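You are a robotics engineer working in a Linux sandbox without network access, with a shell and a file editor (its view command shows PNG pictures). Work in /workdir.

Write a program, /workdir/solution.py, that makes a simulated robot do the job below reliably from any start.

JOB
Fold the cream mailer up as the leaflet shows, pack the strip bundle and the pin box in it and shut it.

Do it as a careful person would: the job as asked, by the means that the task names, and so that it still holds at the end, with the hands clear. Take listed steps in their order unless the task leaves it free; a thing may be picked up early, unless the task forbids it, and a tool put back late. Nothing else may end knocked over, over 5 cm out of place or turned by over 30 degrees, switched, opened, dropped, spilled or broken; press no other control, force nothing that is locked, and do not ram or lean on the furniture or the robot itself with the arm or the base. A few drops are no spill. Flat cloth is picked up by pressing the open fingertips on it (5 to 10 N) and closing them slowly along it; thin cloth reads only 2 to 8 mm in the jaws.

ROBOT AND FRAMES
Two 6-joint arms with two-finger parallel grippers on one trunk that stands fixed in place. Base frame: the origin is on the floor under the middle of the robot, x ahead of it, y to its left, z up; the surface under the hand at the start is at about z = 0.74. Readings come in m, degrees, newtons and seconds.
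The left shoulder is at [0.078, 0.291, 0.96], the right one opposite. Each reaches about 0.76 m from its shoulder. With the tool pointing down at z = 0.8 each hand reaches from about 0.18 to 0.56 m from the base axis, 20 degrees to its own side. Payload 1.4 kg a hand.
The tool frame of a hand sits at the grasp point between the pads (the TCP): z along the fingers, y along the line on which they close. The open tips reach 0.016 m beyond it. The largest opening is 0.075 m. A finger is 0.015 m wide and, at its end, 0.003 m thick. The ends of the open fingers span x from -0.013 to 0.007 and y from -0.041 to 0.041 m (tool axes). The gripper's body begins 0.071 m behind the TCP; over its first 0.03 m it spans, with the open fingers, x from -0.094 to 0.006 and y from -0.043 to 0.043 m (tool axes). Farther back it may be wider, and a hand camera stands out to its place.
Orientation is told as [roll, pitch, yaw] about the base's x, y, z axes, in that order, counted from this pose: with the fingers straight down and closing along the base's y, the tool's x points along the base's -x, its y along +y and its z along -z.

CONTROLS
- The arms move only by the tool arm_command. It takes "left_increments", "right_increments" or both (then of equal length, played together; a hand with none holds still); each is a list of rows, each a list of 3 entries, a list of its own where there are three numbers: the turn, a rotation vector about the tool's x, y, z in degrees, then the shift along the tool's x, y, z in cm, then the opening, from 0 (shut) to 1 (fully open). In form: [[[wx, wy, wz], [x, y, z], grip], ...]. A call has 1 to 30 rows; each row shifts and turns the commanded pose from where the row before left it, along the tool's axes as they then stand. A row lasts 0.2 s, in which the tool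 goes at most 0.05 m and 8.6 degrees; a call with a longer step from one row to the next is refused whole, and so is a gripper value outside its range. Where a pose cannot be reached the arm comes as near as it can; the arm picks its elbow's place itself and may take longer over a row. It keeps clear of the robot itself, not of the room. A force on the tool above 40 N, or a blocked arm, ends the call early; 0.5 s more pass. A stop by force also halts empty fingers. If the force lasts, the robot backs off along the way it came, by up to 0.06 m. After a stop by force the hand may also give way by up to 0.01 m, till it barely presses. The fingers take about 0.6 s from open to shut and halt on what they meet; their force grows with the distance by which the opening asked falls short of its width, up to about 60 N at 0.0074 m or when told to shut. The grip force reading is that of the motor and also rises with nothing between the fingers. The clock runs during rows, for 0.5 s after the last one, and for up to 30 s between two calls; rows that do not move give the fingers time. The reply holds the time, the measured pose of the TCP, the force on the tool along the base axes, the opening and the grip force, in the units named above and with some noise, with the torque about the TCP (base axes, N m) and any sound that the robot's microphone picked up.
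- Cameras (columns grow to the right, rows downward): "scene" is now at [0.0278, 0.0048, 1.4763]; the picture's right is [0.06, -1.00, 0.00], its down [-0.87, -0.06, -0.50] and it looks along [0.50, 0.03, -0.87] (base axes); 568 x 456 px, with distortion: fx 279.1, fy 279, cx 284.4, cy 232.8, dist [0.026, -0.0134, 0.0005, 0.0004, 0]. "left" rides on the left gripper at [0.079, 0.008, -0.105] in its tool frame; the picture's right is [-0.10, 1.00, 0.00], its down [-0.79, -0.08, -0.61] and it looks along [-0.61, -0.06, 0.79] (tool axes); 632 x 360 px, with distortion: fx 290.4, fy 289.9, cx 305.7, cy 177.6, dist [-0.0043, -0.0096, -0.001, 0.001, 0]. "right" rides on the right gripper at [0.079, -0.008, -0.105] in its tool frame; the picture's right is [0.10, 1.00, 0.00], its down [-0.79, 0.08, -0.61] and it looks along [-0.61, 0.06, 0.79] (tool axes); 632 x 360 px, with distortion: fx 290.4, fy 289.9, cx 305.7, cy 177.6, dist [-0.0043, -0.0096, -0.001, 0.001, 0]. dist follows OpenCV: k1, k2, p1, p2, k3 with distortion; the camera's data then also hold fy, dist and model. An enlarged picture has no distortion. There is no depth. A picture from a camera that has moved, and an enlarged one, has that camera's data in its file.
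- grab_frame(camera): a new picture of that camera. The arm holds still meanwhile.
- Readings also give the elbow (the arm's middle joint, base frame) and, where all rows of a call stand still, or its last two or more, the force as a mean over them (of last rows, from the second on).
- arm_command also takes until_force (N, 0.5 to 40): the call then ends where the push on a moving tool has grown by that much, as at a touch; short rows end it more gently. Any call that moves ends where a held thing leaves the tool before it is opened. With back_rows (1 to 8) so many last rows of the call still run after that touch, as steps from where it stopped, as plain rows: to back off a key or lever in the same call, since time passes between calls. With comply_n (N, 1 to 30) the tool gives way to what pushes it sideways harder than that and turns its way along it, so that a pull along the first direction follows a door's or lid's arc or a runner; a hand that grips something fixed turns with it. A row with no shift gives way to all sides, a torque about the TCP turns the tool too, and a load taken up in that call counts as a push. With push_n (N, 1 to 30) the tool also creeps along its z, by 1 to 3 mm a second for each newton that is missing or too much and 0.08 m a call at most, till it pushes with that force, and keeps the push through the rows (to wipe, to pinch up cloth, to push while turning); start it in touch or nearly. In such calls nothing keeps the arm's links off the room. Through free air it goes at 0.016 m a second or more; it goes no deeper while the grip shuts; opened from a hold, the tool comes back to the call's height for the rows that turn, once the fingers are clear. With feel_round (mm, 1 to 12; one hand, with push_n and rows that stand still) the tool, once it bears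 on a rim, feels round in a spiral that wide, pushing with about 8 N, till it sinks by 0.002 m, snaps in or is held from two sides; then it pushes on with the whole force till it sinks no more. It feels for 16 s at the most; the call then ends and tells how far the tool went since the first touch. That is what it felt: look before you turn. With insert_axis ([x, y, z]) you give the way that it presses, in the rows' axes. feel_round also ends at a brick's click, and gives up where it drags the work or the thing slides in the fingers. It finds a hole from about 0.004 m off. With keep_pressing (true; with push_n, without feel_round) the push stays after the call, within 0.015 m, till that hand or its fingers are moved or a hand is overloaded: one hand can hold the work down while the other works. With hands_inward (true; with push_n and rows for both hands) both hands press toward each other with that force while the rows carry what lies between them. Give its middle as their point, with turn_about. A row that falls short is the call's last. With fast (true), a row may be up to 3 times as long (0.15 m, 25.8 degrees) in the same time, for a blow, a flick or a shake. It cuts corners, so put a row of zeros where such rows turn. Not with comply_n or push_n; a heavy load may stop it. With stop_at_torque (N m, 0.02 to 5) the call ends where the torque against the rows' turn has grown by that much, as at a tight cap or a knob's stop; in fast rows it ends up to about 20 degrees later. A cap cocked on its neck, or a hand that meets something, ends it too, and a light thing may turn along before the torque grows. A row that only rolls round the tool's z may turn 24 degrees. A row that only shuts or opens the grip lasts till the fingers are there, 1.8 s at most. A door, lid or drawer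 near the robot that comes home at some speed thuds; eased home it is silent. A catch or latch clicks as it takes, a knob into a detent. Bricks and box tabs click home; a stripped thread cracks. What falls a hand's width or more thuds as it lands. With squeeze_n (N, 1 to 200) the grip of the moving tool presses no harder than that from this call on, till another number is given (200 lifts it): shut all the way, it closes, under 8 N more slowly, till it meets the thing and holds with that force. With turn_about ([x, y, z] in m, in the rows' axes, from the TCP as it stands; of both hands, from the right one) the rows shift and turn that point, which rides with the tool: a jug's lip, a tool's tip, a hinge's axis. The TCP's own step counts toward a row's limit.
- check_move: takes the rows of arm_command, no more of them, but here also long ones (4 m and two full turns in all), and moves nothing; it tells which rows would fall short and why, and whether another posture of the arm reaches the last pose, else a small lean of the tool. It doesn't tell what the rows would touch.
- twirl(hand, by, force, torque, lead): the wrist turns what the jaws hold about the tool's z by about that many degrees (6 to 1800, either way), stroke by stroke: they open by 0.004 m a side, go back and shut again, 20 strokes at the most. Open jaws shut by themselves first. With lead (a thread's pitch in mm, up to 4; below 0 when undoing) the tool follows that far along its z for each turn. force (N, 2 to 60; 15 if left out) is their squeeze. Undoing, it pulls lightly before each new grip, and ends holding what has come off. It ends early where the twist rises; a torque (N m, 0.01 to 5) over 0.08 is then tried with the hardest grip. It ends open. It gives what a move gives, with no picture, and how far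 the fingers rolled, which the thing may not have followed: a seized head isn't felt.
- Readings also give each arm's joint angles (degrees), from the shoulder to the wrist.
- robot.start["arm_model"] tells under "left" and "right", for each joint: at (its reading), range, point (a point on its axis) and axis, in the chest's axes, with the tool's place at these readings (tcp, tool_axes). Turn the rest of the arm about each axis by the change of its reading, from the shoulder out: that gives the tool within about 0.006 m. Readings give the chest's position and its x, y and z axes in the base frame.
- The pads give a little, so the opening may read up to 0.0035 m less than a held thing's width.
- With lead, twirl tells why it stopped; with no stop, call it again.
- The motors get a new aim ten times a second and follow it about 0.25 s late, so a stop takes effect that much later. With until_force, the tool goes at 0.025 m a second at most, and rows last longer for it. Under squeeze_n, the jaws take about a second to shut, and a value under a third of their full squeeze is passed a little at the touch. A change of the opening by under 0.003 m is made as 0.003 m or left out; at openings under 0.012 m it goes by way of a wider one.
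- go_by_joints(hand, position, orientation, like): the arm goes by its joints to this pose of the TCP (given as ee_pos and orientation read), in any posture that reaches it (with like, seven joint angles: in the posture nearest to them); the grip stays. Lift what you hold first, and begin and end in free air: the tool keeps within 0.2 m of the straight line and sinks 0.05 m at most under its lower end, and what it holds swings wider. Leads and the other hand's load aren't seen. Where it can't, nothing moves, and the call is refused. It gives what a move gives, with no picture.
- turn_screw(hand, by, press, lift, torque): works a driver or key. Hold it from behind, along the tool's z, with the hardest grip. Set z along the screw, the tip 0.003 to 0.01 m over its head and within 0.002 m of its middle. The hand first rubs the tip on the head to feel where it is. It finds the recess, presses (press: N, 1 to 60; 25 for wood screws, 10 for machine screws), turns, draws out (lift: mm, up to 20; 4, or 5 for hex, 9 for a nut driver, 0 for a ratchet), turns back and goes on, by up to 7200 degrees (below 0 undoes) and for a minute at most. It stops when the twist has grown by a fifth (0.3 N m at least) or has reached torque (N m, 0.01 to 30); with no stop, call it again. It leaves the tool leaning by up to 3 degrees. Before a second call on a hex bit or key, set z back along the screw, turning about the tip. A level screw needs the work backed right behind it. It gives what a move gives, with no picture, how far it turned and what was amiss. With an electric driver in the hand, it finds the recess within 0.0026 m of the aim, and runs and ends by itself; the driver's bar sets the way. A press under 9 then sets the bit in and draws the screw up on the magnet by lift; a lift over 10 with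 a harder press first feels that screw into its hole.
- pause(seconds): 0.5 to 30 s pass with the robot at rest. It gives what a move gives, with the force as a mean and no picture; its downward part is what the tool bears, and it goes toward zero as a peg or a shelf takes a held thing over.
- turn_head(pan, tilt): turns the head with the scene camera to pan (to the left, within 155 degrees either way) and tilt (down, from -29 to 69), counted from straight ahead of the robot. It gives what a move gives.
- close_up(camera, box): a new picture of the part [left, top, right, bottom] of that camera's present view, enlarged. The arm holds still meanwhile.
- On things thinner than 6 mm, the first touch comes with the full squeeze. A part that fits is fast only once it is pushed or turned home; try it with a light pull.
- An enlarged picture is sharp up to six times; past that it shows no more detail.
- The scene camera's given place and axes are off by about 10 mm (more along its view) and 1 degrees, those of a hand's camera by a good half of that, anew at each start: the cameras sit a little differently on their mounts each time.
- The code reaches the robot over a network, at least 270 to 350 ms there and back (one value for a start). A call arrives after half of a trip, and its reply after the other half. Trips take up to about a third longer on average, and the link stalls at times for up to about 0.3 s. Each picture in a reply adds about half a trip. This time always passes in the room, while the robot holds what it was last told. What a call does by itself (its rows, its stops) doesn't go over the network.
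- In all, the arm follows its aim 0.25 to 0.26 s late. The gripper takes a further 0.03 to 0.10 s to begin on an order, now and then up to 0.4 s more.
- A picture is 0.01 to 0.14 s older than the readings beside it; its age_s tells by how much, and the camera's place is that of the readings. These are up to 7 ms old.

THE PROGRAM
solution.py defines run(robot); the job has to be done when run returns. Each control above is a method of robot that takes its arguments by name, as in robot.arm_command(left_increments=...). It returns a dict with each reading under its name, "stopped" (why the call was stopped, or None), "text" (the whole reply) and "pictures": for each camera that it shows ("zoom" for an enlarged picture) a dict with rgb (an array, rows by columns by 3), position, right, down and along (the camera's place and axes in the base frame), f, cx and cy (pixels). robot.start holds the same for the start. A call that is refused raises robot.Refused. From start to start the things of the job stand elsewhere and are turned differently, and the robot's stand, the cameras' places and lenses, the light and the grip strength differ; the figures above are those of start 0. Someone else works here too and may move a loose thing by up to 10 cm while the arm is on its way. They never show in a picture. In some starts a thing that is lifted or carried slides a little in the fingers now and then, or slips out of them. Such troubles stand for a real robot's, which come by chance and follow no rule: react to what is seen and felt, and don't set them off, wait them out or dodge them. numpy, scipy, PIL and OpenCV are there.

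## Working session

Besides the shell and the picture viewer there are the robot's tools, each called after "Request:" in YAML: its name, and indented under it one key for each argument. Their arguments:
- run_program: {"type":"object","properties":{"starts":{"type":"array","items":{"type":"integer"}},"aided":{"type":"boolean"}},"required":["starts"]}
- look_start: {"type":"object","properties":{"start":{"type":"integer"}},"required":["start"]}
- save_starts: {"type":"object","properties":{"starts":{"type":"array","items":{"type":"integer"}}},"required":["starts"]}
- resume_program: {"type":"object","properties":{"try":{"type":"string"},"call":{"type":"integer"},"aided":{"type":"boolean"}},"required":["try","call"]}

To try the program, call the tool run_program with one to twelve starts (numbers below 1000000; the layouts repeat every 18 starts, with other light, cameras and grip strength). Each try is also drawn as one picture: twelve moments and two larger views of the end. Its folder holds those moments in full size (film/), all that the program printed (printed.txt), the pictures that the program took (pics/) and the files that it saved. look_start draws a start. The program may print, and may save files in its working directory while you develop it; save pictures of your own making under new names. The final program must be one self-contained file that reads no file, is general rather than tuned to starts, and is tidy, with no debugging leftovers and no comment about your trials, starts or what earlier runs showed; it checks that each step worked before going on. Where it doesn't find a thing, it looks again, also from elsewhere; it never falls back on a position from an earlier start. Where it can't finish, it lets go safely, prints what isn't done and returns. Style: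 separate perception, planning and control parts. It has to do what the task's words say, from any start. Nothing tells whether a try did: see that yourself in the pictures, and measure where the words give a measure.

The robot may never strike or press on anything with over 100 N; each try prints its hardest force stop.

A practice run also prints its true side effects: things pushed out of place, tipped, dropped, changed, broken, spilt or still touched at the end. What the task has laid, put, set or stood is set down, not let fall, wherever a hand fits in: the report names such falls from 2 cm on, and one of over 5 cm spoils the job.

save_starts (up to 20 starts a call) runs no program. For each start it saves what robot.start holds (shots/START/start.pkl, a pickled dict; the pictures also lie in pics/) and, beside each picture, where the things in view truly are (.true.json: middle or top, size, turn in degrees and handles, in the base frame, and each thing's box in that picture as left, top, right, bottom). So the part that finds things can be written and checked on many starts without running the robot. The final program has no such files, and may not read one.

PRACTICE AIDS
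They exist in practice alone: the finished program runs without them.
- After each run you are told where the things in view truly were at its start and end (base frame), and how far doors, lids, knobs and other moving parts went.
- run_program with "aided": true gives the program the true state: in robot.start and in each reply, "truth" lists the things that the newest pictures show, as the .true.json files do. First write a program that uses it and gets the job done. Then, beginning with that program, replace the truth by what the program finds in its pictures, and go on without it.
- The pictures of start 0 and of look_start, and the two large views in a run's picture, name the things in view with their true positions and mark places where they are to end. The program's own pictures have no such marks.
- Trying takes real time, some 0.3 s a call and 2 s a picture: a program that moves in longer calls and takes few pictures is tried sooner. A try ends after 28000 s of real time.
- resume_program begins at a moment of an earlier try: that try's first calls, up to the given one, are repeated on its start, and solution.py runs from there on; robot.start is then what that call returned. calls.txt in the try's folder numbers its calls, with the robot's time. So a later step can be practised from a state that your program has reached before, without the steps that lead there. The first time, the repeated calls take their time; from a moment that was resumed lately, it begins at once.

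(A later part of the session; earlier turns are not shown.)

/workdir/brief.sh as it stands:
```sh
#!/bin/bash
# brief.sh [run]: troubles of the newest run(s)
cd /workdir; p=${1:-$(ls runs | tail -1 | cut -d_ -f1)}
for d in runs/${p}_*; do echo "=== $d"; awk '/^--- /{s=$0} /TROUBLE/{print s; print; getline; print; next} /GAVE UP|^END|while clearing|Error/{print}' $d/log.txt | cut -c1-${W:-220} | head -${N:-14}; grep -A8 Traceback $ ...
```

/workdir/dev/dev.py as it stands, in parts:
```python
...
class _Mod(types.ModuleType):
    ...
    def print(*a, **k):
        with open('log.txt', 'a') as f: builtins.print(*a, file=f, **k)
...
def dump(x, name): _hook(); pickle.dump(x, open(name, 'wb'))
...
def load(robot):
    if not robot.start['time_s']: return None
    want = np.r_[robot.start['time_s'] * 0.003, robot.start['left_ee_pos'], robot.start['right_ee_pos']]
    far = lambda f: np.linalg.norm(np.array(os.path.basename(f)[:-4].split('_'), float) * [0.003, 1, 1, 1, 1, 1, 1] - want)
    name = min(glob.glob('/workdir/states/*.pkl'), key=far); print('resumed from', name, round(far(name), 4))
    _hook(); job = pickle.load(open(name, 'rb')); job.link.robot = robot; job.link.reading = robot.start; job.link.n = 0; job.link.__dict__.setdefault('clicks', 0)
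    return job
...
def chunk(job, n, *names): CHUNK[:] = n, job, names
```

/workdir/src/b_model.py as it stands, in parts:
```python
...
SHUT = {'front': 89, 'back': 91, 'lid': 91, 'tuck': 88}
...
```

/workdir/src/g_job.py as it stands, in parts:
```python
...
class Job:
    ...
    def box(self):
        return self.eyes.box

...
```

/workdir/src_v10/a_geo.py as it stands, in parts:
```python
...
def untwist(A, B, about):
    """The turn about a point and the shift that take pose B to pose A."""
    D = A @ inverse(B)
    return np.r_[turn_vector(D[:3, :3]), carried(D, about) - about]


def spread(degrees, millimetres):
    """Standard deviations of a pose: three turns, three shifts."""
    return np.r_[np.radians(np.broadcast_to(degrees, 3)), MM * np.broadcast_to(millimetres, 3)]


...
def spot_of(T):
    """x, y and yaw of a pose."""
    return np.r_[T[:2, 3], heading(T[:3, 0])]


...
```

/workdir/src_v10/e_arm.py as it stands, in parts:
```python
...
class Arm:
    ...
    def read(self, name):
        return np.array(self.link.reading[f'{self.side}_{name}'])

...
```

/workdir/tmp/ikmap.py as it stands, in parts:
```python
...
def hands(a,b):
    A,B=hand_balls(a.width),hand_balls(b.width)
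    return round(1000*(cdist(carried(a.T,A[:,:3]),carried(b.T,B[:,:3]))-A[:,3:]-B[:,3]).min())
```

Request:
run_program:
  starts: [0,4,5,10,12,15,16,17]
  aided: true

```text
start 0: the program ran to its end; ended at 388 s after 172 calls; force stops 0; side effects: none; picture: runs/077_start0/film.png
truly, at the start (base frame, m): cream mailer middle [0.307, 0.161, 0.741], turned -86.0 degrees; strip bundle middle [0.25, -0.2, 0.756], turned 88.0 degrees; cream mailer inside top [0.311, 0.162, 0.743], turned -86.0 degrees; pin box middle [0.34, -0.203, 0.756], turned 81.0 degrees; cream mailer front wall middle [0.221, 0.156, 0.741], turned to 0.0 degrees (shut 90.0, open 0.0); cream mailer back wall middle [0.393, 0.167, 0.741], turned to -0.0 degrees (shut 90.0, open 0.0); cream mailer right outer wall middle [0.315, 0.039, 0.741], turned to -0.0 degrees (shut 90.0, open 0.0); cream mailer left outer wall middle [0.299, 0.284, 0.741], turned to -0.0 degrees (shut 90.0, open 0.0); cream mailer right front ear middle [0.23, 0.041, 0.741], turned to -0.0 degrees (shut 90.0, open 0.0); cream mailer left front ear middle [0.215, 0.27, 0.741], turned to -0.0 degrees (shut 90.0, open 0.0); cream mailer right back ear middle [0.399, 0.052, 0.741], turned to 0.0 degrees (shut 90.0, open 0.0); cream mailer right wall top middle [0.317, 0.006, 0.741], turned to 0.0 degrees (shut 90.0, open 0.0); cream mailer left back ear middle [0.384, 0.281, 0.741], turned to 0.0 degrees (shut 90.0, open 0.0); cream mailer left wall top middle [0.297, 0.317, 0.741], turned to 0.0 degrees (shut 90.0, open 0.0); cream mailer lid middle [0.477, 0.172, 0.741], turned to -0.0 degrees (shut 90.0, open 0.0); cream mailer right inner wall middle [0.319, -0.026, 0.741], turned to 0.0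 degrees (shut 90.0, open 0.0)
truly, at the end (base frame, m): cream mailer middle [0.387, 0.21, 0.772], turned 7.0 degrees; strip bundle middle [0.25, -0.2, 0.756], turned 88.0 degrees; cream mailer inside top [0.387, 0.215, 0.771], turned 7.0 degrees; pin box middle [0.34, -0.203, 0.756], turned 81.0 degrees; cream mailer left lid wing middle [0.264, 0.359, 0.742], turned to -0.1 degrees (shut 90.0, open 0.0); cream mailer tuck flap middle [0.357, 0.451, 0.742], turned to 1.0 degrees (shut 90.0, open 0.0); cream mailer lid middle [0.367, 0.371, 0.742], turned to 0.5 degrees (shut 90.0, open 0.0); cream mailer left back ear middle [0.264, 0.272, 0.744], turned to 4.4 degrees (shut 90.0, open 0.0); cream mailer back wall middle [0.378, 0.287, 0.742], turned to 31.7 degrees (shut 90.0, open 0.0); cream mailer left wall top middle [0.232, 0.191, 0.772], turned to 0.6 degrees (shut 90.0, open 0.0); cream mailer left outer wall middle [0.265, 0.195, 0.772], turned to 0.1 degrees (shut 90.0, open 0.0); cream mailer left inner wall middle [0.2, 0.187, 0.772], turned to -0.0 degrees (shut 90.0, open 0.0); cream mailer right lid wing middle [0.47, 0.385, 0.742], turned to 0.0 degrees (shut 90.0, open 0.0); cream mailer left front ear middle [0.279, 0.148, 0.83], turned to 0.1 degrees (shut 90.0, open 0.0); black order tray middle [0.295, -0.204, 0.745], turned 85.0 degrees; cream mailer front wall middle [0.393, 0.162, 0.831], turned to 55.4 degrees (shut 90.0, open 0.0)
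truly, parts that move: cream mailer front wall turns from 90 (shut) to 0 (open) degrees: 0 at the start, 0 to 100.4 on the way, 55.4 at the end; cream mailer back wall turns from 90 (shut) to 0 (open) degrees: -0 at the start, -0 to 67.7 on the way, 31.7 at the end; cream mailer right outer wall turns from 90 (shut) to 0 (open) degrees: -0 at the start, -0 to 0.2 on the way, 0.2 at the end; cream mailer left outer wall turns from 90 (shut) to 0 (open) degrees: -0 at the start, -0.1 to 1.1 on the way, 0.1 at the end; cream mailer right front ear turns from 90 (shut) to 0 (open) degrees: -0 at the start, -0 to 0.2 on the way, 0.1 at the end; cream mailer left front ear turns from 90 (shut) to 0 (open) degrees: -0 at the start, -0 to 0.1 on the way, 0.1 at the end; cream mailer right back ear turns from 90 (shut) to 0 (open) degrees: 0 at the start, 0 to 0.2 on the way, 0.1 at the end; cream mailer right wall top turns from 90 (shut) to 0 (open) degrees: 0 at the start, -0.1 to 0.3 on the way, 0.1 at the end

start 4: the program ran to its end; ended at 754 s after 420 calls; force stops 1, the hardest at 40 N; side effects: none; picture: runs/077_start4/film.png
truly, at the start (base frame, m): cream mailer middle [0.327, 0.281, 0.741], turned -105.0 degrees; strip bundle middle [0.379, -0.071, 0.756], turned -15.0 degrees; cream mailer inside top [0.331, 0.28, 0.743], turned -105.0 degrees; pin box middle [0.356, -0.158, 0.756], turned -22.0 degrees; cream mailer front wall middle [0.245, 0.304, 0.741], turned to 0.0 degrees (shut 90.0, open 0.0); cream mailer right front ear middle [0.215, 0.193, 0.741], turned to -0.0 degrees (shut 90.0, open 0.0); cream mailer right outer wall middle [0.295, 0.163, 0.741], turned to -0.0 degrees (shut 90.0, open 0.0); cream mailer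 back wall middle [0.41, 0.258, 0.741], turned to -0.0 degrees (shut 90.0, open 0.0); cream mailer right wall top middle [0.286, 0.131, 0.741], turned to 0.0 degrees (shut 90.0, open 0.0); cream mailer left front ear middle [0.276, 0.415, 0.741], turned to -0.0 degrees (shut 90.0, open 0.0); cream mailer left outer wall middle [0.36, 0.4, 0.741], turned to -0.0 degrees (shut 90.0, open 0.0); cream mailer right back ear middle [0.378, 0.148, 0.741], turned to 0.0 degrees (shut 90.0, open 0.0); cream mailer right inner wall middle [0.277, 0.1, 0.741], turned to 0.0 degrees (shut 90.0, open 0.0); cream mailer left wall top middle [0.369, 0.432, 0.741], turned to 0.0 degrees (shut 90.0, open 0.0); cream mailer left back ear middle [0.44, 0.369, 0.741], turned to 0.0 degrees (shut 90.0, open 0.0); cream mailer lid middle [0.492, 0.236, 0.741], turned to -0.0 degrees (shut 90.0, open 0.0)
truly, at the end (base frame, m): cream mailer middle [0.393, 0.207, 0.741], turned 9.0 degrees; strip bundle middle [0.379, -0.071, 0.756], turned -15.0 degrees; cream mailer inside top [0.392, 0.211, 0.743], turned 9.0 degrees; pin box middle [0.356, -0.158, 0.756], turned -22.0 degrees; cream mailer tuck flap middle [0.361, 0.421, 0.853], turned to 1.3 degrees (shut 90.0, open 0.0); cream mailer left lid wing middle [0.268, 0.341, 0.806], turned to -1.3 degrees (shut 90.0, open 0.0); cream mailer lid middle [0.371, 0.356, 0.806], turned to 0.5 degrees (shut 90.0, open 0.0); cream mailer left back ear middle [0.268, 0.268, 0.758], turned to 0.5 degrees (shut 90.0, open 0.0); cream mailer right lid wing middle [0.473, 0.372, 0.807], turned to 0.0 degrees (shut 90.0, open 0.0); cream mailer back wall middle [0.381, 0.287, 0.758], turned to 34.3 degrees (shut 90.0, open 0.0); cream mailer left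 outer wall middle [0.271, 0.188, 0.742], turned to 0.1 degrees (shut 90.0, open 0.0); cream mailer left wall top middle [0.239, 0.184, 0.742], turned to 0.3 degrees (shut 90.0, open 0.0); cream mailer left inner wall middle [0.207, 0.179, 0.742], turned to 0.1 degrees (shut 90.0, open 0.0); cream mailer right back ear middle [0.495, 0.303, 0.757], turned to 0.0 degrees (shut 90.0, open 0.0)
truly, parts that move: cream mailer front wall turns from 90 (shut) to 0 (open) degrees: 0 at the start, 0 to 100.4 on the way, 55.2 at the end; cream mailer right front ear turns from 90 (shut) to 0 (open) degrees: -0 at the start, -0 to 0.2 on the way, 0.2 at the end; cream mailer right outer wall turns from 90 (shut) to 0 (open) degrees: -0 at the start, -0 to 0.3 on the way, 0.1 at the end; cream mailer back wall turns from 90 (shut) to 0 (open) degrees: -0 at the start, -0.1 to 73.1 on the way, 34.3 at the end; cream mailer right wall top turns from 90 (shut) to 0 (open) degrees: 0 at the start, -0.2 to 0.3 on the way, 0.1 at the end; cream mailer left front ear turns from 90 (shut) to 0 (open) degrees: -0 at the start, -0 to 0.3 on the way, 0.2 at the end; cream mailer left outer wall turns from 90 (shut) to 0 (open) degrees: -0 at the start, -0.1 to 0.7 on the way, 0.1 at the end; cream mailer right back ear turns from 90 (shut) to 0 (open) degrees: 0 at the start, 0 to 0.1 on the way, 0 at the end

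start 5: the program ran to its end; ended at 504 s after 186 calls; force stops 0; side effects: none; picture: runs/077_start5/film.png
truly, at the start (base frame, m): cream mailer middle [0.453, 0.243, 0.741], turned -5.0 degrees; strip bundle middle [0.362, -0.114, 0.756], turned 153.0 degrees; cream mailer inside top [0.454, 0.247, 0.743], turned -5.0 degrees; pin box middle [0.403, -0.034, 0.756], turned 146.0 degrees; cream mailer left outer wall middle [0.331, 0.253, 0.741], turned to -0.0 degrees (shut 90.0, open 0.0); cream mailer left wall top middle [0.298, 0.256, 0.741], turned to 0.0 degrees (shut 90.0, open 0.0); cream mailer left front ear middle [0.332, 0.168, 0.741], turned to -0.0 degrees (shut 90.0, open 0.0); cream mailer left inner wall middle [0.266, 0.259, 0.741], turned to 0.0 degrees (shut 90.0, open 0.0); cream mailer left back ear middle [0.346, 0.337, 0.741], turned to 0.0 degrees (shut 90.0, open 0.0); cream mailer front wall middle [0.446, 0.158, 0.741], turned to 0.0 degrees (shut 90.0, open 0.0); cream mailer back wall middle [0.46, 0.329, 0.741], turned to -0.0 degrees (shut 90.0, open 0.0); cream mailer left lid wing middle [0.364, 0.423, 0.741], turned to 0.0 degrees (shut 90.0, open 0.0); cream mailer lid middle [0.467, 0.413, 0.741], turned to -0.0 degrees (shut 90.0, open 0.0); cream mailer right front ear middle [0.561, 0.15, 0.741], turned to -0.0 degrees (shut 90.0, open 0.0); cream mailer right outer wall middle [0.576, 0.234, 0.741], turned to -0.0 degrees (shut 90.0, open 0.0); cream mailer right back ear middle [0.575, 0.319, 0.741], turned to 0.0 degrees (shut 90.0, open 0.0)
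truly, at the end (base frame, m): cream mailer middle [0.433, 0.219, 0.741], turned -84.0 degrees; strip bundle middle [0.362, -0.114, 0.756], turned 153.0 degrees; cream mailer inside top [0.437, 0.219, 0.743], turned -84.0 degrees; pin box middle [0.403, -0.034, 0.756], turned 146.0 degrees; cream mailer left front ear middle [0.345, 0.325, 0.761], turned to 0.1 degrees (shut 90.0, open 0.0); cream mailer left inner wall middle [0.415, 0.406, 0.743], turned to 0.7 degrees (shut 90.0, open 0.0); cream mailer left wall top middle [0.418, 0.374, 0.742], turned to 1.0 degrees (shut 90.0, open 0.0); cream mailer left lid wing middle [0.498, 0.329, 0.855], turned to -0.6 degrees (shut 90.0, open 0.0); cream mailer left outer wall middle [0.421, 0.341, 0.742], turned to 0.2 degrees (shut 90.0, open 0.0); cream mailer left back ear middle [0.486, 0.339, 0.769], turned to -6.3 degrees (shut 90.0, open 0.0); cream mailer front wall middle [0.356, 0.211, 0.762], turned to 43.9 degrees (shut 90.0, open 0.0); cream mailer tuck flap middle [0.519, 0.227, 0.934], turned to 0.7 degrees (shut 90.0, open 0.0); cream mailer lid middle [0.508, 0.226, 0.854], turned to 2.8 degrees (shut 90.0, open 0.0)
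truly, parts that move: cream mailer left outer wall turns from 90 (shut) to 0 (open) degrees: -0 at the start, -0 to 2.6 on the way, 0.2 at the end; cream mailer left wall top turns from 90 (shut) to 0 (open) degrees: 0 at the start, 0 to 3.8 on the way, 1 at the end; cream mailer left front ear turns from 90 (shut) to 0 (open) degrees: -0 at the start, -0.1 to 0.1 on the way, 0.1 at the end; cream mailer left inner wall turns from 90 (shut) to 0 (open) degrees: 0 at the start, -0.1 to 0.7 on the way, 0.7 at the end; cream mailer left back ear turns from 90 (shut) to 0 (open) degrees: 0 at the start, -18.4 to 4.9 on the way, -6.3 at the end; cream mailer front wall turns from 90 (shut) to 0 (open) degrees: 0 at the start, 0 to 99.1 on the way, 43.9 at the end; cream mailer back wall turns from 90 (shut) to 0 (open) degrees: -0 at the start, -0.1 to 144.4 on the way, 79.3 at the end; cream mailer left lid wing turns from 90 (shut) to 0 (open) degrees: 0 at the start, -0.7 to 0 on the way, -0.6 at the end

start 10: the program ran to its end; ended at 828 s after 312 calls; force stops 0; side effects: none; picture: runs/077_start10/film.png
truly, at the start (base frame, m): cream mailer middle [0.317, 0.181, 0.741], turned -25.0 degrees; strip bundle middle [0.265, -0.171, 0.756], turned 105.0 degrees; cream mailer inside top [0.319, 0.184, 0.743], turned -25.0 degrees; pin box middle [0.352, -0.147, 0.756], turned 98.0 degrees; black order tray middle [0.309, -0.161, 0.745], turned 102.0 degrees; cream mailer back wall middle [0.354, 0.259, 0.741], turned to -0.0 degrees (shut 90.0, open 0.0); cream mailer right outer wall middle [0.428, 0.128, 0.741], turned to -0.0 degrees (shut 90.0, open 0.0); cream mailer front wall middle [0.281, 0.103, 0.741], turned to 0.0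 degrees (shut 90.0, open 0.0); cream mailer right back ear middle [0.457, 0.208, 0.741], turned to 0.0 degrees (shut 90.0, open 0.0); cream mailer left outer wall middle [0.206, 0.233, 0.741], turned to -0.0 degrees (shut 90.0, open 0.0); cream mailer left back ear middle [0.249, 0.306, 0.741], turned to 0.0 degrees (shut 90.0, open 0.0); cream mailer right wall top middle [0.458, 0.114, 0.741], turned to 0.0 degrees (shut 90.0, open 0.0); cream mailer lid middle [0.39, 0.335, 0.741], turned to -0.0 degrees (shut 90.0, open 0.0); cream mailer right front ear middle [0.385, 0.055, 0.741], turned to -0.0 degrees (shut 90.0, open 0.0); cream mailer right lid wing middle [0.484, 0.291, 0.741], turned to 0.0 degrees (shut 90.0, open 0.0); cream mailer left front ear middle [0.177, 0.153, 0.741], turned to -0.0 degrees (shut 90.0, open 0.0)
truly, at the end (base frame, m): cream mailer middle [0.404, 0.228, 0.741], turned -84.0 degrees; strip bundle middle [0.265, -0.171, 0.756], turned 105.0 degrees; cream mailer inside top [0.408, 0.229, 0.743], turned -84.0 degrees; pin box middle [0.352, -0.147, 0.756], turned 98.0 degrees; cream mailer left front ear middle [0.32, 0.335, 0.765], turned to 0.2 degrees (shut 90.0, open 0.0); cream mailer left inner wall middle [0.384, 0.415, 0.743], turned to 0.6 degrees (shut 90.0, open 0.0); cream mailer left wall top middle [0.388, 0.383, 0.742], turned to 0.7 degrees (shut 90.0, open 0.0); cream mailer left lid wing middle [0.467, 0.339, 0.855], turned to -0.2 degrees (shut 90.0, open 0.0); cream mailer left outer wall middle [0.391, 0.351, 0.742], turned to 0.2 degrees (shut 90.0, open 0.0); cream mailer left back ear middle [0.456, 0.349, 0.769], turned to -7.2 degrees (shut 90.0, open 0.0); cream mailer front wall middle [0.331, 0.221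, 0.766], turned to 55.6 degrees (shut 90.0, open 0.0); cream mailer tuck flap middle [0.487, 0.237, 0.934], turned to 0.3 degrees (shut 90.0, open 0.0); cream mailer lid middle [0.477, 0.236, 0.854], turned to 2.6 degrees (shut 90.0, open 0.0); black order tray middle [0.309, -0.161, 0.745], turned 102.0 degrees; cream mailer back wall middle [0.465, 0.234, 0.771], turned to 80.0 degrees (shut 90.0, open 0.0)
truly, parts that move: cream mailer back wall turns from 90 (shut) to 0 (open) degrees: -0 at the start, -0.1 to 145.1 on the way, 80 at the end; cream mailer right outer wall turns from 90 (shut) to 0 (open) degrees: -0 at the start, -0 to 91.4 on the way, 52.1 at the end; cream mailer front wall turns from 90 (shut) to 0 (open) degrees: 0 at the start, 0 to 99.1 on the way, 55.6 at the end; cream mailer right back ear turns from 90 (shut) to 0 (open) degrees: 0 at the start, -7.7 to 153.6 on the way, 87.3 at the end; cream mailer left outer wall turns from 90 (shut) to 0 (open) degrees: -0 at the start, -0.1 to 2.6 on the way, 0.2 at the end; cream mailer left back ear turns from 90 (shut) to 0 (open) degrees: 0 at the start, -20.1 to 1.5 on the way, -7.2 at the end; cream mailer right wall top turns from 90 (shut) to 0 (open) degrees: 0 at the start, -13 to 84.6 on the way, 10.5 at the end; cream mailer lid turns from 90 (shut) to 0 (open) degrees: -0 at the start, -1.1 to 16.5 on the way, 2.6 at the end

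start 12: the program ran to its end; ended at 443 s after 182 calls; force stops 0; side effects: none; picture: runs/077_start12/film.png
truly, at the start (base frame, m): cream mailer middle [0.396, 0.21, 0.741], turned 9.0 degrees; strip bundle middle [0.318, -0.092, 0.756], turned 101.0 degrees; cream mailer inside top [0.396, 0.214, 0.743], turned 9.0 degrees; pin box middle [0.406, -0.074, 0.756], turned 94.0 degrees; cream mailer left back ear middle [0.27, 0.276, 0.741], turned to 0.0 degrees (shut 90.0, open 0.0); cream mailer left outer wall middle [0.275, 0.191, 0.741], turned to -0.0 degrees (shut 90.0, open 0.0); cream mailer back wall middle [0.383, 0.295, 0.741], turned to -0.0 degrees (shut 90.0, open 0.0); cream mailer left wall top middle [0.242, 0.186, 0.741], turned to 0.0 degrees (shut 90.0, open 0.0); cream mailer left lid wing middle [0.267, 0.363, 0.741], turned to 0.0 degrees (shut 90.0, open 0.0); cream mailer left inner wall middle [0.21, 0.181, 0.741], turned to 0.0 degrees (shut 90.0, open 0.0); cream mailer lid middle [0.37, 0.378, 0.741], turned to -0.0 degrees (shut 90.0, open 0.0); cream mailer left front ear middle [0.296, 0.108, 0.741], turned to -0.0 degrees (shut 90.0, open 0.0); cream mailer front wall middle [0.41, 0.125, 0.741], turned to 0.0 degrees (shut 90.0, open 0.0); cream mailer right back ear middle [0.496, 0.311, 0.741], turned to 0.0 degrees (shut 90.0, open 0.0); cream mailer tuck flap middle [0.357, 0.458, 0.741], turned to -0.0 degrees (shut 90.0, open 0.0); cream mailer right lid wing middle [0.472, 0.395, 0.741], turned to 0.0 degrees (shut 90.0, open 0.0)
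truly, at the end (base frame, m): cream mailer middle [0.399, 0.23, 0.741], turned -82.0 degrees; strip bundle middle [0.318, -0.092, 0.756], turned 101.0 degrees; cream mailer inside top [0.403, 0.231, 0.743], turned -82.0 degrees; pin box middle [0.406, -0.074, 0.756], turned 94.0 degrees; cream mailer left front ear middle [0.307, 0.333, 0.762], turned to 0.3 degrees (shut 90.0, open 0.0); cream mailer left inner wall middle [0.372, 0.416, 0.743], turned to 1.2 degrees (shut 90.0, open 0.0); cream mailer left lid wing middle [0.459, 0.343, 0.855], turned to -0.9 degrees (shut 90.0, open 0.0); cream mailer left wall top middle [0.376, 0.384, 0.742], turned to 1.1 degrees (shut 90.0, open 0.0); cream mailer left outer wall middle [0.381, 0.352, 0.742], turned to 0.2 degrees (shut 90.0, open 0.0); cream mailer left back ear middle [0.446, 0.353, 0.769], turned to -6.5 degrees (shut 90.0, open 0.0); cream mailer tuck flap middle [0.483, 0.242, 0.934], turned to 0.9 degrees (shut 90.0, open 0.0); cream mailer front wall middle [0.323, 0.219, 0.763], turned to 46.9 degrees (shut 90.0, open 0.0); cream mailer lid middle [0.473, 0.241, 0.854], turned to 3.7 degrees (shut 90.0, open 0.0); cream mailer back wall middle [0.461, 0.239, 0.771], turned to 78.8 degrees (shut 90.0, open 0.0); cream mailer right front ear middle [0.355, 0.132, 0.779], turned to 89.4 degrees (shut 90.0, open 0.0)
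truly, parts that move: cream mailer left back ear turns from 90 (shut) to 0 (open) degrees: 0 at the start, -18.6 to 13.3 on the way, -6.5 at the end; cream mailer left outer wall turns from 90 (shut) to 0 (open) degrees: -0 at the start, -0 to 2.6 on the way, 0.2 at the end; cream mailer back wall turns from 90 (shut) to 0 (open) degrees: -0 at the start, -0 to 144.5 on the way, 78.8 at the end; cream mailer left wall top turns from 90 (shut) to 0 (open) degrees: 0 at the start, 0 to 3.5 on the way, 1.1 at the end; cream mailer left lid wing turns from 90 (shut) to 0 (open) degrees: 0 at the start, -1 to 0.5 on the way, -0.9 at the end; cream mailer left inner wall turns from 90 (shut) to 0 (open) degrees: 0 at the start, 0 to 1.8 on the way, 1.2 at the end; cream mailer lid turns from 90 (shut) to 0 (open) degrees: -0 at the start, -1.8 to 17 on the way, 3.7 at the end; cream mailer left front ear turns from 90 (shut) to 0 (open) degrees: -0 at the start, -0 to 0.3 on the way, 0.3 at the end

start 15: the program ran to its end; ended at 907 s after 339 calls; force stops 0; side effects: none; picture: runs/077_start15/film.png
truly, at the start (base frame, m): cream mailer middle [0.33, 0.17, 0.741], turned -126.0 degrees; strip bundle middle [0.324, -0.154, 0.756], turned -35.0 degrees; cream mailer inside top [0.334, 0.168, 0.743], turned -126.0 degrees; pin box middle [0.273, -0.229, 0.756], turned -42.0 degrees; cream mailer right outer wall middle [0.258, 0.071, 0.741], turned to -0.0 degrees (shut 90.0, open 0.0); cream mailer back wall middle [0.4, 0.119, 0.741], turned to -0.0 degrees (shut 90.0, open 0.0); cream mailer front wall middle [0.261, 0.221, 0.741], turned to 0.0 degrees (shut 90.0, open 0.0); cream mailer right back ear middle [0.331, 0.027,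 0.741], turned to 0.0 degrees (shut 90.0, open 0.0); cream mailer right wall top middle [0.239, 0.044, 0.741], turned to 0.0 degrees (shut 90.0, open 0.0); cream mailer right front ear middle [0.194, 0.127, 0.741], turned to -0.0 degrees (shut 90.0, open 0.0); cream mailer right inner wall middle [0.22, 0.018, 0.741], turned to 0.0 degrees (shut 90.0, open 0.0); black order tray middle [0.296, -0.19, 0.745], turned -38.0 degrees; cream mailer left outer wall middle [0.403, 0.27, 0.741], turned to -0.0 degrees (shut 90.0, open 0.0); cream mailer lid middle [0.468, 0.07, 0.741], turned to -0.0 degrees (shut 90.0, open 0.0); cream mailer right lid wing middle [0.408, -0.015, 0.741], turned to 0.0 degrees (shut 90.0, open 0.0); cream mailer left back ear middle [0.466, 0.213, 0.741], turned to 0.0 degrees (shut 90.0, open 0.0)
truly, at the end (base frame, m): cream mailer middle [0.406, 0.233, 0.741], turned -83.0 degrees; strip bundle middle [0.324, -0.154, 0.756], turned -35.0 degrees; cream mailer inside top [0.41, 0.234, 0.743], turned -83.0 degrees; pin box middle [0.273, -0.229, 0.756], turned -42.0 degrees; cream mailer left front ear middle [0.321, 0.339, 0.765], turned to 0.1 degrees (shut 90.0, open 0.0); cream mailer left inner wall middle [0.384, 0.42, 0.743], turned to 0.2 degrees (shut 90.0, open 0.0); cream mailer left wall top middle [0.388, 0.388, 0.742], turned to 0.8 degrees (shut 90.0, open 0.0); cream mailer left lid wing middle [0.467, 0.345, 0.855], turned to -0.2 degrees (shut 90.0, open 0.0); cream mailer left outer wall middle [0.392, 0.355, 0.742], turned to 0.4 degrees (shut 90.0, open 0.0); cream mailer left back ear middle [0.456, 0.355, 0.769], turned to -6.4 degrees (shut 90.0, open 0.0); cream mailer front wall middle [0.334, 0.224, 0.766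], turned to 56.8 degrees (shut 90.0, open 0.0); cream mailer tuck flap middle [0.489, 0.243, 0.934], turned to 0.8 degrees (shut 90.0, open 0.0); cream mailer lid middle [0.479, 0.242, 0.854], turned to 2.3 degrees (shut 90.0, open 0.0); black order tray middle [0.296, -0.19, 0.745], turned -38.0 degrees; cream mailer back wall middle [0.467, 0.24, 0.771], turned to 80.5 degrees (shut 90.0, open 0.0)
truly, parts that move: cream mailer right outer wall turns from 90 (shut) to 0 (open) degrees: -0 at the start, -0 to 91.1 on the way, 52 at the end; cream mailer back wall turns from 90 (shut) to 0 (open) degrees: -0 at the start, -0.2 to 144.5 on the way, 80.5 at the end; cream mailer front wall turns from 90 (shut) to 0 (open) degrees: 0 at the start, 0 to 100.6 on the way, 56.8 at the end; cream mailer right back ear turns from 90 (shut) to 0 (open) degrees: 0 at the start, -6.7 to 157.4 on the way, 88.6 at the end; cream mailer right wall top turns from 90 (shut) to 0 (open) degrees: 0 at the start, -0.2 to 80.8 on the way, 22.1 at the end; cream mailer right front ear turns from 90 (shut) to 0 (open) degrees: -0 at the start, -0 to 164.6 on the way, 89.3 at the end; cream mailer right inner wall turns from 90 (shut) to 0 (open) degrees: 0 at the start, 0 to 130.7 on the way, 70.3 at the end; cream mailer left outer wall turns from 90 (shut) to 0 (open) degrees: -0 at the start, -0.1 to 2.7 on the way, 0.4 at the end

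start 16: the program ran to its end; ended at 366 s after 181 calls; force stops 0; side effects: none; picture: runs/077_start16/film.png
truly, at the start (base frame, m): cream mailer middle [0.365, 0.235, 0.741], turned -33.0 degrees; strip bundle middle [0.405, -0.117, 0.756], turned -153.0 degrees; cream mailer inside top [0.367, 0.239, 0.743], turned -33.0 degrees; pin box middle [0.364, -0.037, 0.756], turned -160.0 degrees; cream mailer back wall middle [0.413, 0.307, 0.741], turned to -0.0 degrees (shut 90.0, open 0.0); cream mailer left back ear middle [0.316, 0.369, 0.741], turned to 0.0 degrees (shut 90.0, open 0.0); cream mailer left outer wall middle [0.262, 0.303, 0.741], turned to -0.0 degrees (shut 90.0, open 0.0); cream mailer left wall top middle [0.235, 0.321, 0.741], turned to 0.0 degrees (shut 90.0, open 0.0); cream mailer lid middle [0.459, 0.378, 0.741], turned to -0.0 degrees (shut 90.0, open 0.0); cream mailer front wall middle [0.318, 0.164, 0.741], turned to 0.0 degrees (shut 90.0, open 0.0); cream mailer left lid wing middle [0.373, 0.435, 0.741], turned to 0.0 degrees (shut 90.0, open 0.0); cream mailer left front ear middle [0.223, 0.228, 0.741], turned to -0.0 degrees (shut 90.0, open 0.0); cream mailer left inner wall middle [0.208, 0.339, 0.741], turned to 0.0 degrees (shut 90.0, open 0.0); cream mailer right back ear middle [0.508, 0.243, 0.741], turned to 0.0 degrees (shut 90.0, open 0.0); cream mailer right outer wall middle [0.468, 0.168, 0.741], turned to -0.0 degrees (shut 90.0, open 0.0); cream mailer right lid wing middle [0.546, 0.321, 0.741], turned to 0.0 degrees (shut 90.0, open 0.0)
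truly, at the end (base frame, m): cream mailer middle [0.389, 0.177, 0.772], turned 0.0 degrees; strip bundle middle [0.405, -0.117, 0.756], turned -153.0 degrees; cream mailer inside top [0.389, 0.181, 0.771], turned 0.0 degrees; pin box middle [0.364, -0.037, 0.756], turned -160.0 degrees; cream mailer left lid wing middle [0.284, 0.339, 0.742], turned to 0.3 degrees (shut 90.0, open 0.0); cream mailer tuck flap middle [0.387, 0.42, 0.742], turned to 1.1 degrees (shut 90.0, open 0.0); cream mailer lid middle [0.388, 0.339, 0.742], turned to 0.4 degrees (shut 90.0, open 0.0); cream mailer left back ear middle [0.274, 0.253, 0.743], turned to 4.0 degrees (shut 90.0, open 0.0); cream mailer left inner wall middle [0.201, 0.176, 0.772], turned to -0.1 degrees (shut 90.0, open 0.0); cream mailer left wall top middle [0.233, 0.176, 0.772], turned to 0.5 degrees (shut 90.0, open 0.0); cream mailer back wall middle [0.388, 0.255, 0.742], turned to 31.4 degrees (shut 90.0, open 0.0); cream mailer left outer wall middle [0.266, 0.177, 0.772], turned to 0.2 degrees (shut 90.0, open 0.0); cream mailer left front ear middle [0.274, 0.127, 0.83], turned to 0.1 degrees (shut 90.0, open 0.0); cream mailer right lid wing middle [0.492, 0.34, 0.742], turned to 0.2 degrees (shut 90.0, open 0.0)
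truly, parts that move: cream mailer back wall turns from 90 (shut) to 0 (open) degrees: -0 at the start, -0.1 to 67.1 on the way, 31.4 at the end; cream mailer left back ear turns from 90 (shut) to 0 (open) degrees: 0 at the start, 0 to 15.4 on the way, 4 at the end; cream mailer left outer wall turns from 90 (shut) to 0 (open) degrees: -0 at the start, -0.1 to 0.8 on the way, 0.2 at the end; cream mailer left wall top turns from 90 (shut) to 0 (open) degrees: 0 at the start, 0 to 0.8 on the way, 0.5 at the end; cream mailer lid turns from 90 (shut) to 0 (open) degrees: -0 at the start, -0.7 to 4.1 on the way, 0.4 at the end; cream mailer front wall turns from 90 (shut) to 0 (open) degrees: 0 at the start, 0 to 99.6 on the way, 54.7 at the end; cream mailer left lid wing turns from 90 (shut) to 0 (open) degrees: 0 at the start, -0.6 to 0.3 on the way, 0.3 at the end; cream mailer left front ear turns from 90 (shut) to 0 (open) degrees: -0 at the start, -0 to 0.1 on the way, 0.1 at the end

start 17: the program ran to its end; ended at 750 s after 272 calls; force stops 0; side effects: none; picture: runs/077_start17/film.png
truly, at the start (base frame, m): cream mailer middle [0.432, 0.253, 0.741], turned 24.0 degrees; strip bundle middle [0.418, -0.074, 0.756], turned -153.0 degrees; cream mailer inside top [0.43, 0.256, 0.743], turned 24.0 degrees; pin box middle [0.376, 0.006, 0.756], turned -160.0 degrees; cream mailer back wall middle [0.396, 0.331, 0.741], turned to -0.0 degrees (shut 90.0, open 0.0); cream mailer left back ear middle [0.292, 0.283, 0.741], turned to 0.0 degrees (shut 90.0, open 0.0); cream mailer lid middle [0.362, 0.408, 0.741], turned to -0.0 degrees (shut 90.0, open 0.0); cream mailer left lid wing middle [0.267, 0.367, 0.741], turned to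 0.0 degrees (shut 90.0, open 0.0); cream mailer left outer wall middle [0.319, 0.202, 0.741], turned to -0.0 degrees (shut 90.0, open 0.0); cream mailer right back ear middle [0.502, 0.377, 0.741], turned to 0.0 degrees (shut 90.0, open 0.0); cream mailer left wall top middle [0.289, 0.189, 0.741], turned to 0.0 degrees (shut 90.0, open 0.0); cream mailer right lid wing middle [0.456, 0.452, 0.741], turned to 0.0 degrees (shut 90.0, open 0.0); cream mailer front wall middle [0.467, 0.175, 0.741], turned to 0.0 degrees (shut 90.0, open 0.0); cream mailer tuck flap middle [0.329, 0.482, 0.741], turned to -0.0 degrees (shut 90.0, open 0.0); cream mailer right outer wall middle [0.544, 0.303, 0.741], turned to -0.0 degrees (shut 90.0, open 0.0); cream mailer left inner wall middle [0.26, 0.176, 0.741], turned to 0.0 degrees (shut 90.0, open 0.0)
truly, at the end (base frame, m): cream mailer middle [0.409, 0.227, 0.741], turned -82.0 degrees; strip bundle middle [0.418, -0.074, 0.756], turned -153.0 degrees; cream mailer inside top [0.413, 0.227, 0.743], turned -82.0 degrees; pin box middle [0.376, 0.006, 0.756], turned -160.0 degrees; cream mailer left front ear middle [0.322, 0.331, 0.765], turned to 0.2 degrees (shut 90.0, open 0.0); cream mailer left inner wall middle [0.383, 0.413, 0.743], turned to 0.9 degrees (shut 90.0, open 0.0); cream mailer left wall top middle [0.387, 0.381, 0.742], turned to 0.9 degrees (shut 90.0, open 0.0); cream mailer left lid wing middle [0.466, 0.339, 0.855], turned to -0.5 degrees (shut 90.0, open 0.0); cream mailer left outer wall middle [0.392, 0.348, 0.742], turned to 0.4 degrees (shut 90.0, open 0.0); cream mailer left back ear middle [0.456, 0.349, 0.769], turned to -6.3 degrees (shut 90.0, open 0.0); cream mailer tuck flap middle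 [0.488, 0.238, 0.935], turned to 0.5 degrees (shut 90.0, open 0.0); cream mailer front wall middle [0.337, 0.217, 0.766], turned to 56.6 degrees (shut 90.0, open 0.0); cream mailer lid middle [0.48, 0.237, 0.854], turned to 3.2 degrees (shut 90.0, open 0.0); cream mailer back wall middle [0.47, 0.235, 0.771], turned to 80.7 degrees (shut 90.0, open 0.0)
truly, parts that move: cream mailer back wall turns from 90 (shut) to 0 (open) degrees: -0 at the start, -0.1 to 144.5 on the way, 80.7 at the end; cream mailer left back ear turns from 90 (shut) to 0 (open) degrees: 0 at the start, -18.5 to 10.6 on the way, -6.3 at the end; cream mailer lid turns from 90 (shut) to 0 (open) degrees: -0 at the start, -1.3 to 17.1 on the way, 3.2 at the end; cream mailer left lid wing turns from 90 (shut) to 0 (open) degrees: 0 at the start, -0.8 to 0.7 on the way, -0.5 at the end; cream mailer left outer wall turns from 90 (shut) to 0 (open) degrees: -0 at the start, -0 to 2.7 on the way, 0.4 at the end; cream mailer right back ear turns from 90 (shut) to 0 (open) degrees: 0 at the start, -6.7 to 154.2 on the way, 88.1 at the end; cream mailer left wall top turns from 90 (shut) to 0 (open) degrees: 0 at the start, 0 to 4.4 on the way, 0.9 at the end; cream mailer right lid wing turns from 90 (shut) to 0 (open) degrees: 0 at the start, 0 to 1.5 on the way, 1.4 at the end
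```

```bash
cd /workdir; N=9 W=200 ./brief.sh
```

```text
=== runs/077_start0
--- 5 raise the back wall  t=250
TROUBLE the left arm does not reach ['attempt:1903', 'fold_back:1657', 'play:1507', 'follow:1332', 'orders:1325']
     front=56 back=41 lid=3 tuck=1 ear_b-=4 | [0.39, 0.21, 0.745] 4.0 t3 [0.0022, 0.075]
--- 5 raise the back wall  t=250
TROUBLE the left arm does not reach ['attempt:1903', 'fold_back:1657', 'play:1507', 'follow:1332', 'orders:1325']
     front=56 back=41 lid=3 tuck=1 ear_b-=4 | [0.39, 0.207, 0.745] 5.0 t3 [0.0022, 0.075]
--- 5 raise the back wall  t=250
TROUBLE the left arm does not reach ['attempt:1903', 'fold_back:1657', 'play:1507', 'follow:1332', 'orders:1325']
     front=56 back=41 lid=3 tuck=1 ear_b-=4 | [0.389, 0.205, 0.745] 5.0 t3 [0.0022, 0.075]
=== runs/077_start10
--- 7 roll the right wall  t=359
TROUBLE the right arm does not reach ['attempt:1903', 'roll_side:1742', 'seat_side:1756', '<lambda>:1749', 'play:1507', 'follow:1332', 'orders:1325']
     front=87 back=83 ear_f+=90 ear_b+=90 outer+=90 top+=69 inner+=111 wing+=2 ear_b-=-8 top-=1 | [0.387, 0.232, 0.747] -80.0 t3 [0.002, 0.0085]
--- 7 roll the right wall  t=359
TROUBLE the right arm does not reach ['attempt:1903', 'roll_side:1742', 'seat_side:1756', '<lambda>:1749', 'play:1507', 'follow:1332', 'orders:1325']
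     front=84 back=88 ear_f+=90 ear_b+=90 outer+=90 top+=57 inner+=122 ear_b-=-7 outer-=1 top-=1 | [0.407, 0.215, 0.746] -83.0 t4 [0.002, 0.0082]
--- 7 roll the right wall  t=359
TROUBLE the right arm does not reach ['attempt:1903', 'roll_side:1742', 'seat_side:1756', '<lambda>:1749', 'play:1507', 'follow:1332', 'orders:1325']
     front=88 back=91 lid=1 ear_f+=90 ear_b+=90 outer+=91 top+=25 inner+=136 wing+=-1 top-=1 | [0.398, 0.236, 0.743] -80.0 t1 [0.002, 0.0105]
=== runs/077_start12
--- 7 roll the right wall  t=334
TROUBLE the right arm does not reach ['attempt:1903', 'roll_side:1742', 'seat_side:1756', '<lambda>:1749', 'play:1507', 'follow:1332', 'orders:1325']
     front=88 back=84 ear_f+=90 ear_b+=90 outer+=90 top+=70 inner+=110 wing+=1 ear_b-=-6 top-=1 | [0.385, 0.23, 0.744] -79.0 t1 [0.0021, 0.0084]
--- 7 roll the right wall  t=334
TROUBLE the left hand does not hold the front wall ['attempt:1903', 'roll_side:1732', 'fold_ears:1697', 'steady:1672', 'take_front:1541', 'take:1536', 'gripped:1528']
     front=50 back=79 lid=4 ear_f+=89 ear_b+=87 inner+=63 ear_b-=-6 top-=1 inner-=1 wing-=-1 | [0.399, 0.23, 0.741] -82.0 t0 [0.0, 0.0283]
--- 7 roll the right wall  t=334
TROUBLE the left arm does not reach ['attempt:1903', 'roll_side:1732', 'fold_ears:1697', 'steady:1672', 'take_front:1541', 'take:1534', 'approach:1499', 'go:1485']
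     front=47 back=79 lid=4 tuck=1 ear_f+=89 ear_b-=-6 top-=1 inner-=1 wing-=-1 | [0.399, 0.23, 0.741] -82.0 t0 [0.0199, 0.0283]
=== runs/077_start15
--- 7 roll the right wall  t=483
TROUBLE the right arm does not reach ['attempt:1903', 'roll_side:1742', 'seat_side:1756', '<lambda>:1749', 'play:1507', 'follow:1332', 'orders:1325']
     front=88 back=84 ear_f+=90 ear_b+=90 outer+=90 top+=68 inner+=112 wing+=2 ear_b-=-7 top-=1 | [0.389, 0.237, 0.743] -79.0 t1 [0.0022, 0.0084]
--- 7 roll the right wall  t=483
TROUBLE the right arm does not reach ['attempt:1903', 'roll_side:1742', 'seat_side:1756', '<lambda>:1749', 'play:1507', 'follow:1332', 'orders:1325']
     front=89 back=88 ear_f+=90 ear_b+=90 outer+=90 top+=58 inner+=121 wing+=1 ear_b-=-7 top-=1 | [0.396, 0.239, 0.743] -79.0 t1 [0.0022, 0.0084]
--- 7 roll the right wall  t=483
TROUBLE the right arm does not reach ['attempt:1903', 'roll_side:1742', 'seat_side:1756', '<lambda>:1749', 'play:1507', 'follow:1332', 'orders:1325']
     front=86 back=86 ear_f+=90 ear_b+=90 outer+=90 top+=58 inner+=122 wing+=1 ear_b-=-6 top-=1 | [0.4, 0.244, 0.745] -79.0 t2 [0.0022, 0.0084]
=== runs/077_start16
--- 5 raise the back wall  t=230
TROUBLE the left arm does not reach ['attempt:1903', 'fold_back:1657', 'play:1507', 'follow:1332', 'orders:1325']
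     front=55 back=42 lid=3 tuck=1 ear_b-=4 | [0.403, 0.181, 0.744] -6.0 t3 [0.002, 0.075]
--- 5 raise the back wall  t=230
TROUBLE the left arm does not reach ['attempt:1903', 'fold_back:1657', 'play:1507', 'follow:1332', 'orders:1325']
     front=55 back=41 lid=4 tuck=1 ear_b-=4 | [0.398, 0.178, 0.744] -4.0 t2 [0.0022, 0.075]
--- 5 raise the back wall  t=230
TROUBLE the left arm does not reach ['attempt:1903', 'fold_back:1657', 'play:1507', 'follow:1332', 'orders:1325']
     front=55 back=41 lid=4 tuck=1 ear_b-=4 | [0.396, 0.175, 0.744] -3.0 t3 [0.0022, 0.075]
=== runs/077_start17
--- 7 roll the right wall  t=333
TROUBLE the right hand does not hold the side wall ['attempt:1903', 'roll_side:1742', 'seat_side:1753', 'gripped:1528']
     front=88 back=88 lid=4 ear_f+=98 ear_b+=117 outer+=91 top+=66 inner+=46 wing+=1 top-=1 | [0.405, 0.229, 0.743] -78.0 t1 [0.0022, 0.0]
--- 7 roll the right wall  t=333
TROUBLE the right hand does not hold the side wall ['attempt:1903', 'roll_side:1742', 'seat_side:1753', 'gripped:1528']
     front=90 back=92 lid=4 ear_f+=92 ear_b+=135 outer+=74 top+=63 inner+=52 wing+=1 outer-=1 top-=1 | [0.391, 0.224, 0.741] -78.0 t0 [0.0022, 0.0]
--- 7 roll the right wall  t=333
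TROUBLE the right hand does not hold the side wall ['attempt:1903', 'roll_side:1742', 'seat_side:1753', 'gripped:1528']
     front=90 back=92 lid=3 ear_f+=92 ear_b+=140 outer+=72 top+=64 inner+=52 wing+=1 top-=1 | [0.39, 0.226, 0.742] -79.0 t0 [0.0022, 0.0]
=== runs/077_start4
--- 4 raise the front wall  t=182
TROUBLE the arm was stopped: stopped in row 16 (left hand): the force on the tool passed its limit at 40 N (the readings are from after the stop); the commanded pose is now the measured one ['attempt:
     front=16 | [0.394, 0.221, 0.742] 2.0 t0 [0.0511, 0.075]
--- 5 raise the back wall  t=281
TROUBLE the left arm does not reach ['attempt:1903', 'fold_back:1657', 'play:1507', 'follow:1332', 'orders:1325']
     front=56 back=38 lid=5 tuck=1 | [0.398, 0.214, 0.745] 3.0 t4 [0.0021, 0.075]
--- 5 raise the back wall  t=281
TROUBLE the blank does not slide ['attempt:1903', 'fold_back:1651', 'raise_wall:1628', 'lay_blank:1618']
     back=25 | [0.397, 0.222, 0.766] 4.0 t25 [0.072, 0.075]
=== runs/077_start5
--- 7 roll the right wall  t=306
TROUBLE the right arm does not reach ['attempt:1903', 'roll_side:1742', 'seat_side:1756', '<lambda>:1749', 'play:1507', 'follow:1332', 'orders:1325']
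     front=89 back=84 ear_f+=90 ear_b+=90 outer+=90 top+=69 inner+=111 wing+=1 ear_b-=-6 top-=1 | [0.39, 0.231, 0.742] -78.0 t0 [0.0021, 0.0086]
--- 7 roll the right wall  t=306
TROUBLE the right arm does not reach ['attempt:1903', 'roll_side:1742', 'seat_side:1756', '<lambda>:1749', 'play:1507', 'follow:1332', 'orders:1325']
     front=88 back=89 ear_f+=90 ear_b+=90 outer+=90 top+=53 inner+=124 wing+=1 ear_b-=-6 top-=1 | [0.387, 0.236, 0.743] -78.0 t1 [0.0021, 0.0084]
--- 7 roll the right wall  t=306
TROUBLE the left hand does not hold the front wall ['attempt:1903', 'roll_side:1732', 'fold_ears:1697', 'steady:1672', 'take_front:1541', 'take:1536', 'gripped:1528']
     front=40 back=82 lid=3 ear_f+=89 outer+=51 inner+=74 ear_b-=-6 top-=1 | [0.43, 0.216, 0.767] -85.0 t27 [0.0, 0.0283]
```

```bash
cd /workdir
cat lib.py | head -30; cat > tmp/real.py <<'E'
"""collect real calibrations and maps: tmp/real.pkl = {start: (hands, around, T, items)}"""
from lib import *
import re,os
out=pickle.load(open('tmp/real.pkl','rb')) if os.path.exists('tmp/real.pkl') else {}
for d in sorted(glob.glob('runs/*')):
    if int(d[5:8])<73 or not os.path.exists(d+'/log.txt'): continue
    ck=dict(re.findall(r'== checkpoint (\d+): call \d+ (\S+)',open(d+'/log.txt').read()))
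    if '0' in ck and '3' in ck:
        a,b=[pickle.load(open('states/'+ck[k],'rb')) for k in '03']
        for h in b.hands.values(): h.link=None
        out[int(d.split('start')[1])]=(b.hands,a.eyes.around,a.box.T,a.eyes.items)
pickle.dump(out,open('tmp/real.pkl','wb'))
for k,(h,S,T,_) in sorted(out.items()): print(k,'front %.3f'%S.front,spot_of(T),[(untwist(a.stand,np.eye(4),a.base+Z)/spread(1,1))[3:].round().tolist() for a in h.values()],h[-1].offset.round(1))
E
python3 tmp/real.py
```

```text
import glob as _g
for _f in sorted(_g.glob('/workdir/src/*.py'))+['/workdir/dev/dev.py']: exec(compile(open(_f).read(),_f,'exec'))
def grid(ims,cols,out='/workdir/tmp/a.png'):
    h=max(i.shape[0] for i in ims); w=max(i.shape[1] for i in ims); W=np.zeros((h*((len(ims)+cols-1)//cols),w*cols,3),np.uint8)
    for k,i in enumerate(ims): W[k//cols*h:k//cols*h+i.shape[0],k%cols*w:k%cols*w+i.shape[1]]=i
    cv2.imwrite(out,W[...,::-1])
def state(run,k):
    """the job as pickled at checkpoint k of a run"""
    d=glob.glob(f'/workdir/runs/{run}*')[0]; L=open(d+'/log.txt').read()
    n=re.search(rf'checkpoint {k}: call \d+ (\S+)',L)
    _hook(); return pickle.load(open('/workdir/states/'+n.group(1),'rb'))
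0 front 0.188 [  0.3    0.15 -85.85] [[-7.0, -8.0, 1.0], [-13.0, -9.0, 2.0]] [-0.7  0.1  0.6 -1.  -1.   1.4]
3 front 0.236 [0.46 0.09 6.24] [[-8.0, 6.0, 3.0], [10.0, 7.0, 5.0]] [-0.3  0.2  0.3 -1.1  2.2  2. ]
4 front 0.184 [   0.32    0.27 -105.25] [[-4.0, -4.0, 2.0], [-14.0, -11.0, 2.0]] [-0.3 -0.8  1.9 -1.  -1.2  1.8]
5 front 0.200 [ 0.46  0.24 -4.56] [[-5.0, 1.0, 3.0], [-6.0, 3.0, -1.0]] [-0.6  0.3  0.5 -2.3 -1.4  5.3]
7 front 0.244 [  0.43   0.18 -85.98] [[3.0, -5.0, 0.0], [19.0, -1.0, 2.0]] [-0.8 -0.4  0.8 -0.8 -0.2 -3. ]
9 front 0.244 [  0.45   0.04 -14.48] [[7.0, 0.0, -1.0], [-3.0, -1.0, 4.0]] [ 0.5 -0.6  0.7  0.2  0.2 -4.5]
10 front 0.188 [  0.31   0.18 -24.46] [[-13.0, -2.0, 1.0], [5.0, -2.0, -4.0]] [-0.9 -0.1  0.  -1.7 -1.1 -2.2]
11 front 0.284 [  0.46   0.15 -20.82] [[-25.0, -4.0, 4.0], [10.0, 1.0, 2.0]] [ 0.7  0.1 -0.2 -3.9  3.8 -4.1]
12 front 0.196 [0.4  0.22 9.3 ] [[21.0, 3.0, -2.0], [11.0, -0.0, -1.0]] [-0.3 -0.1  0.8  3.9 -0.  -2.7]
15 front 0.184 [   0.32    0.16 -126.11] [[-14.0, -8.0, 0.0], [4.0, -5.0, 6.0]] [ 0.2 -0.3  0.4 -1.5  0.4  1.2]
16 front 0.188 [  0.36   0.24 -32.84] [[-9.0, 4.0, 3.0], [-10.0, 0.0, 5.0]] [-0.6  0.2  0.6 -1.3 -1.3 -0.1]
17 front 0.228 [ 0.42  0.25 24.26] [[0.0, 0.0, 1.0], [-20.0, 3.0, -1.0]] [ 0.   0.1  0.9  1.9 -0.3  2.3]
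```

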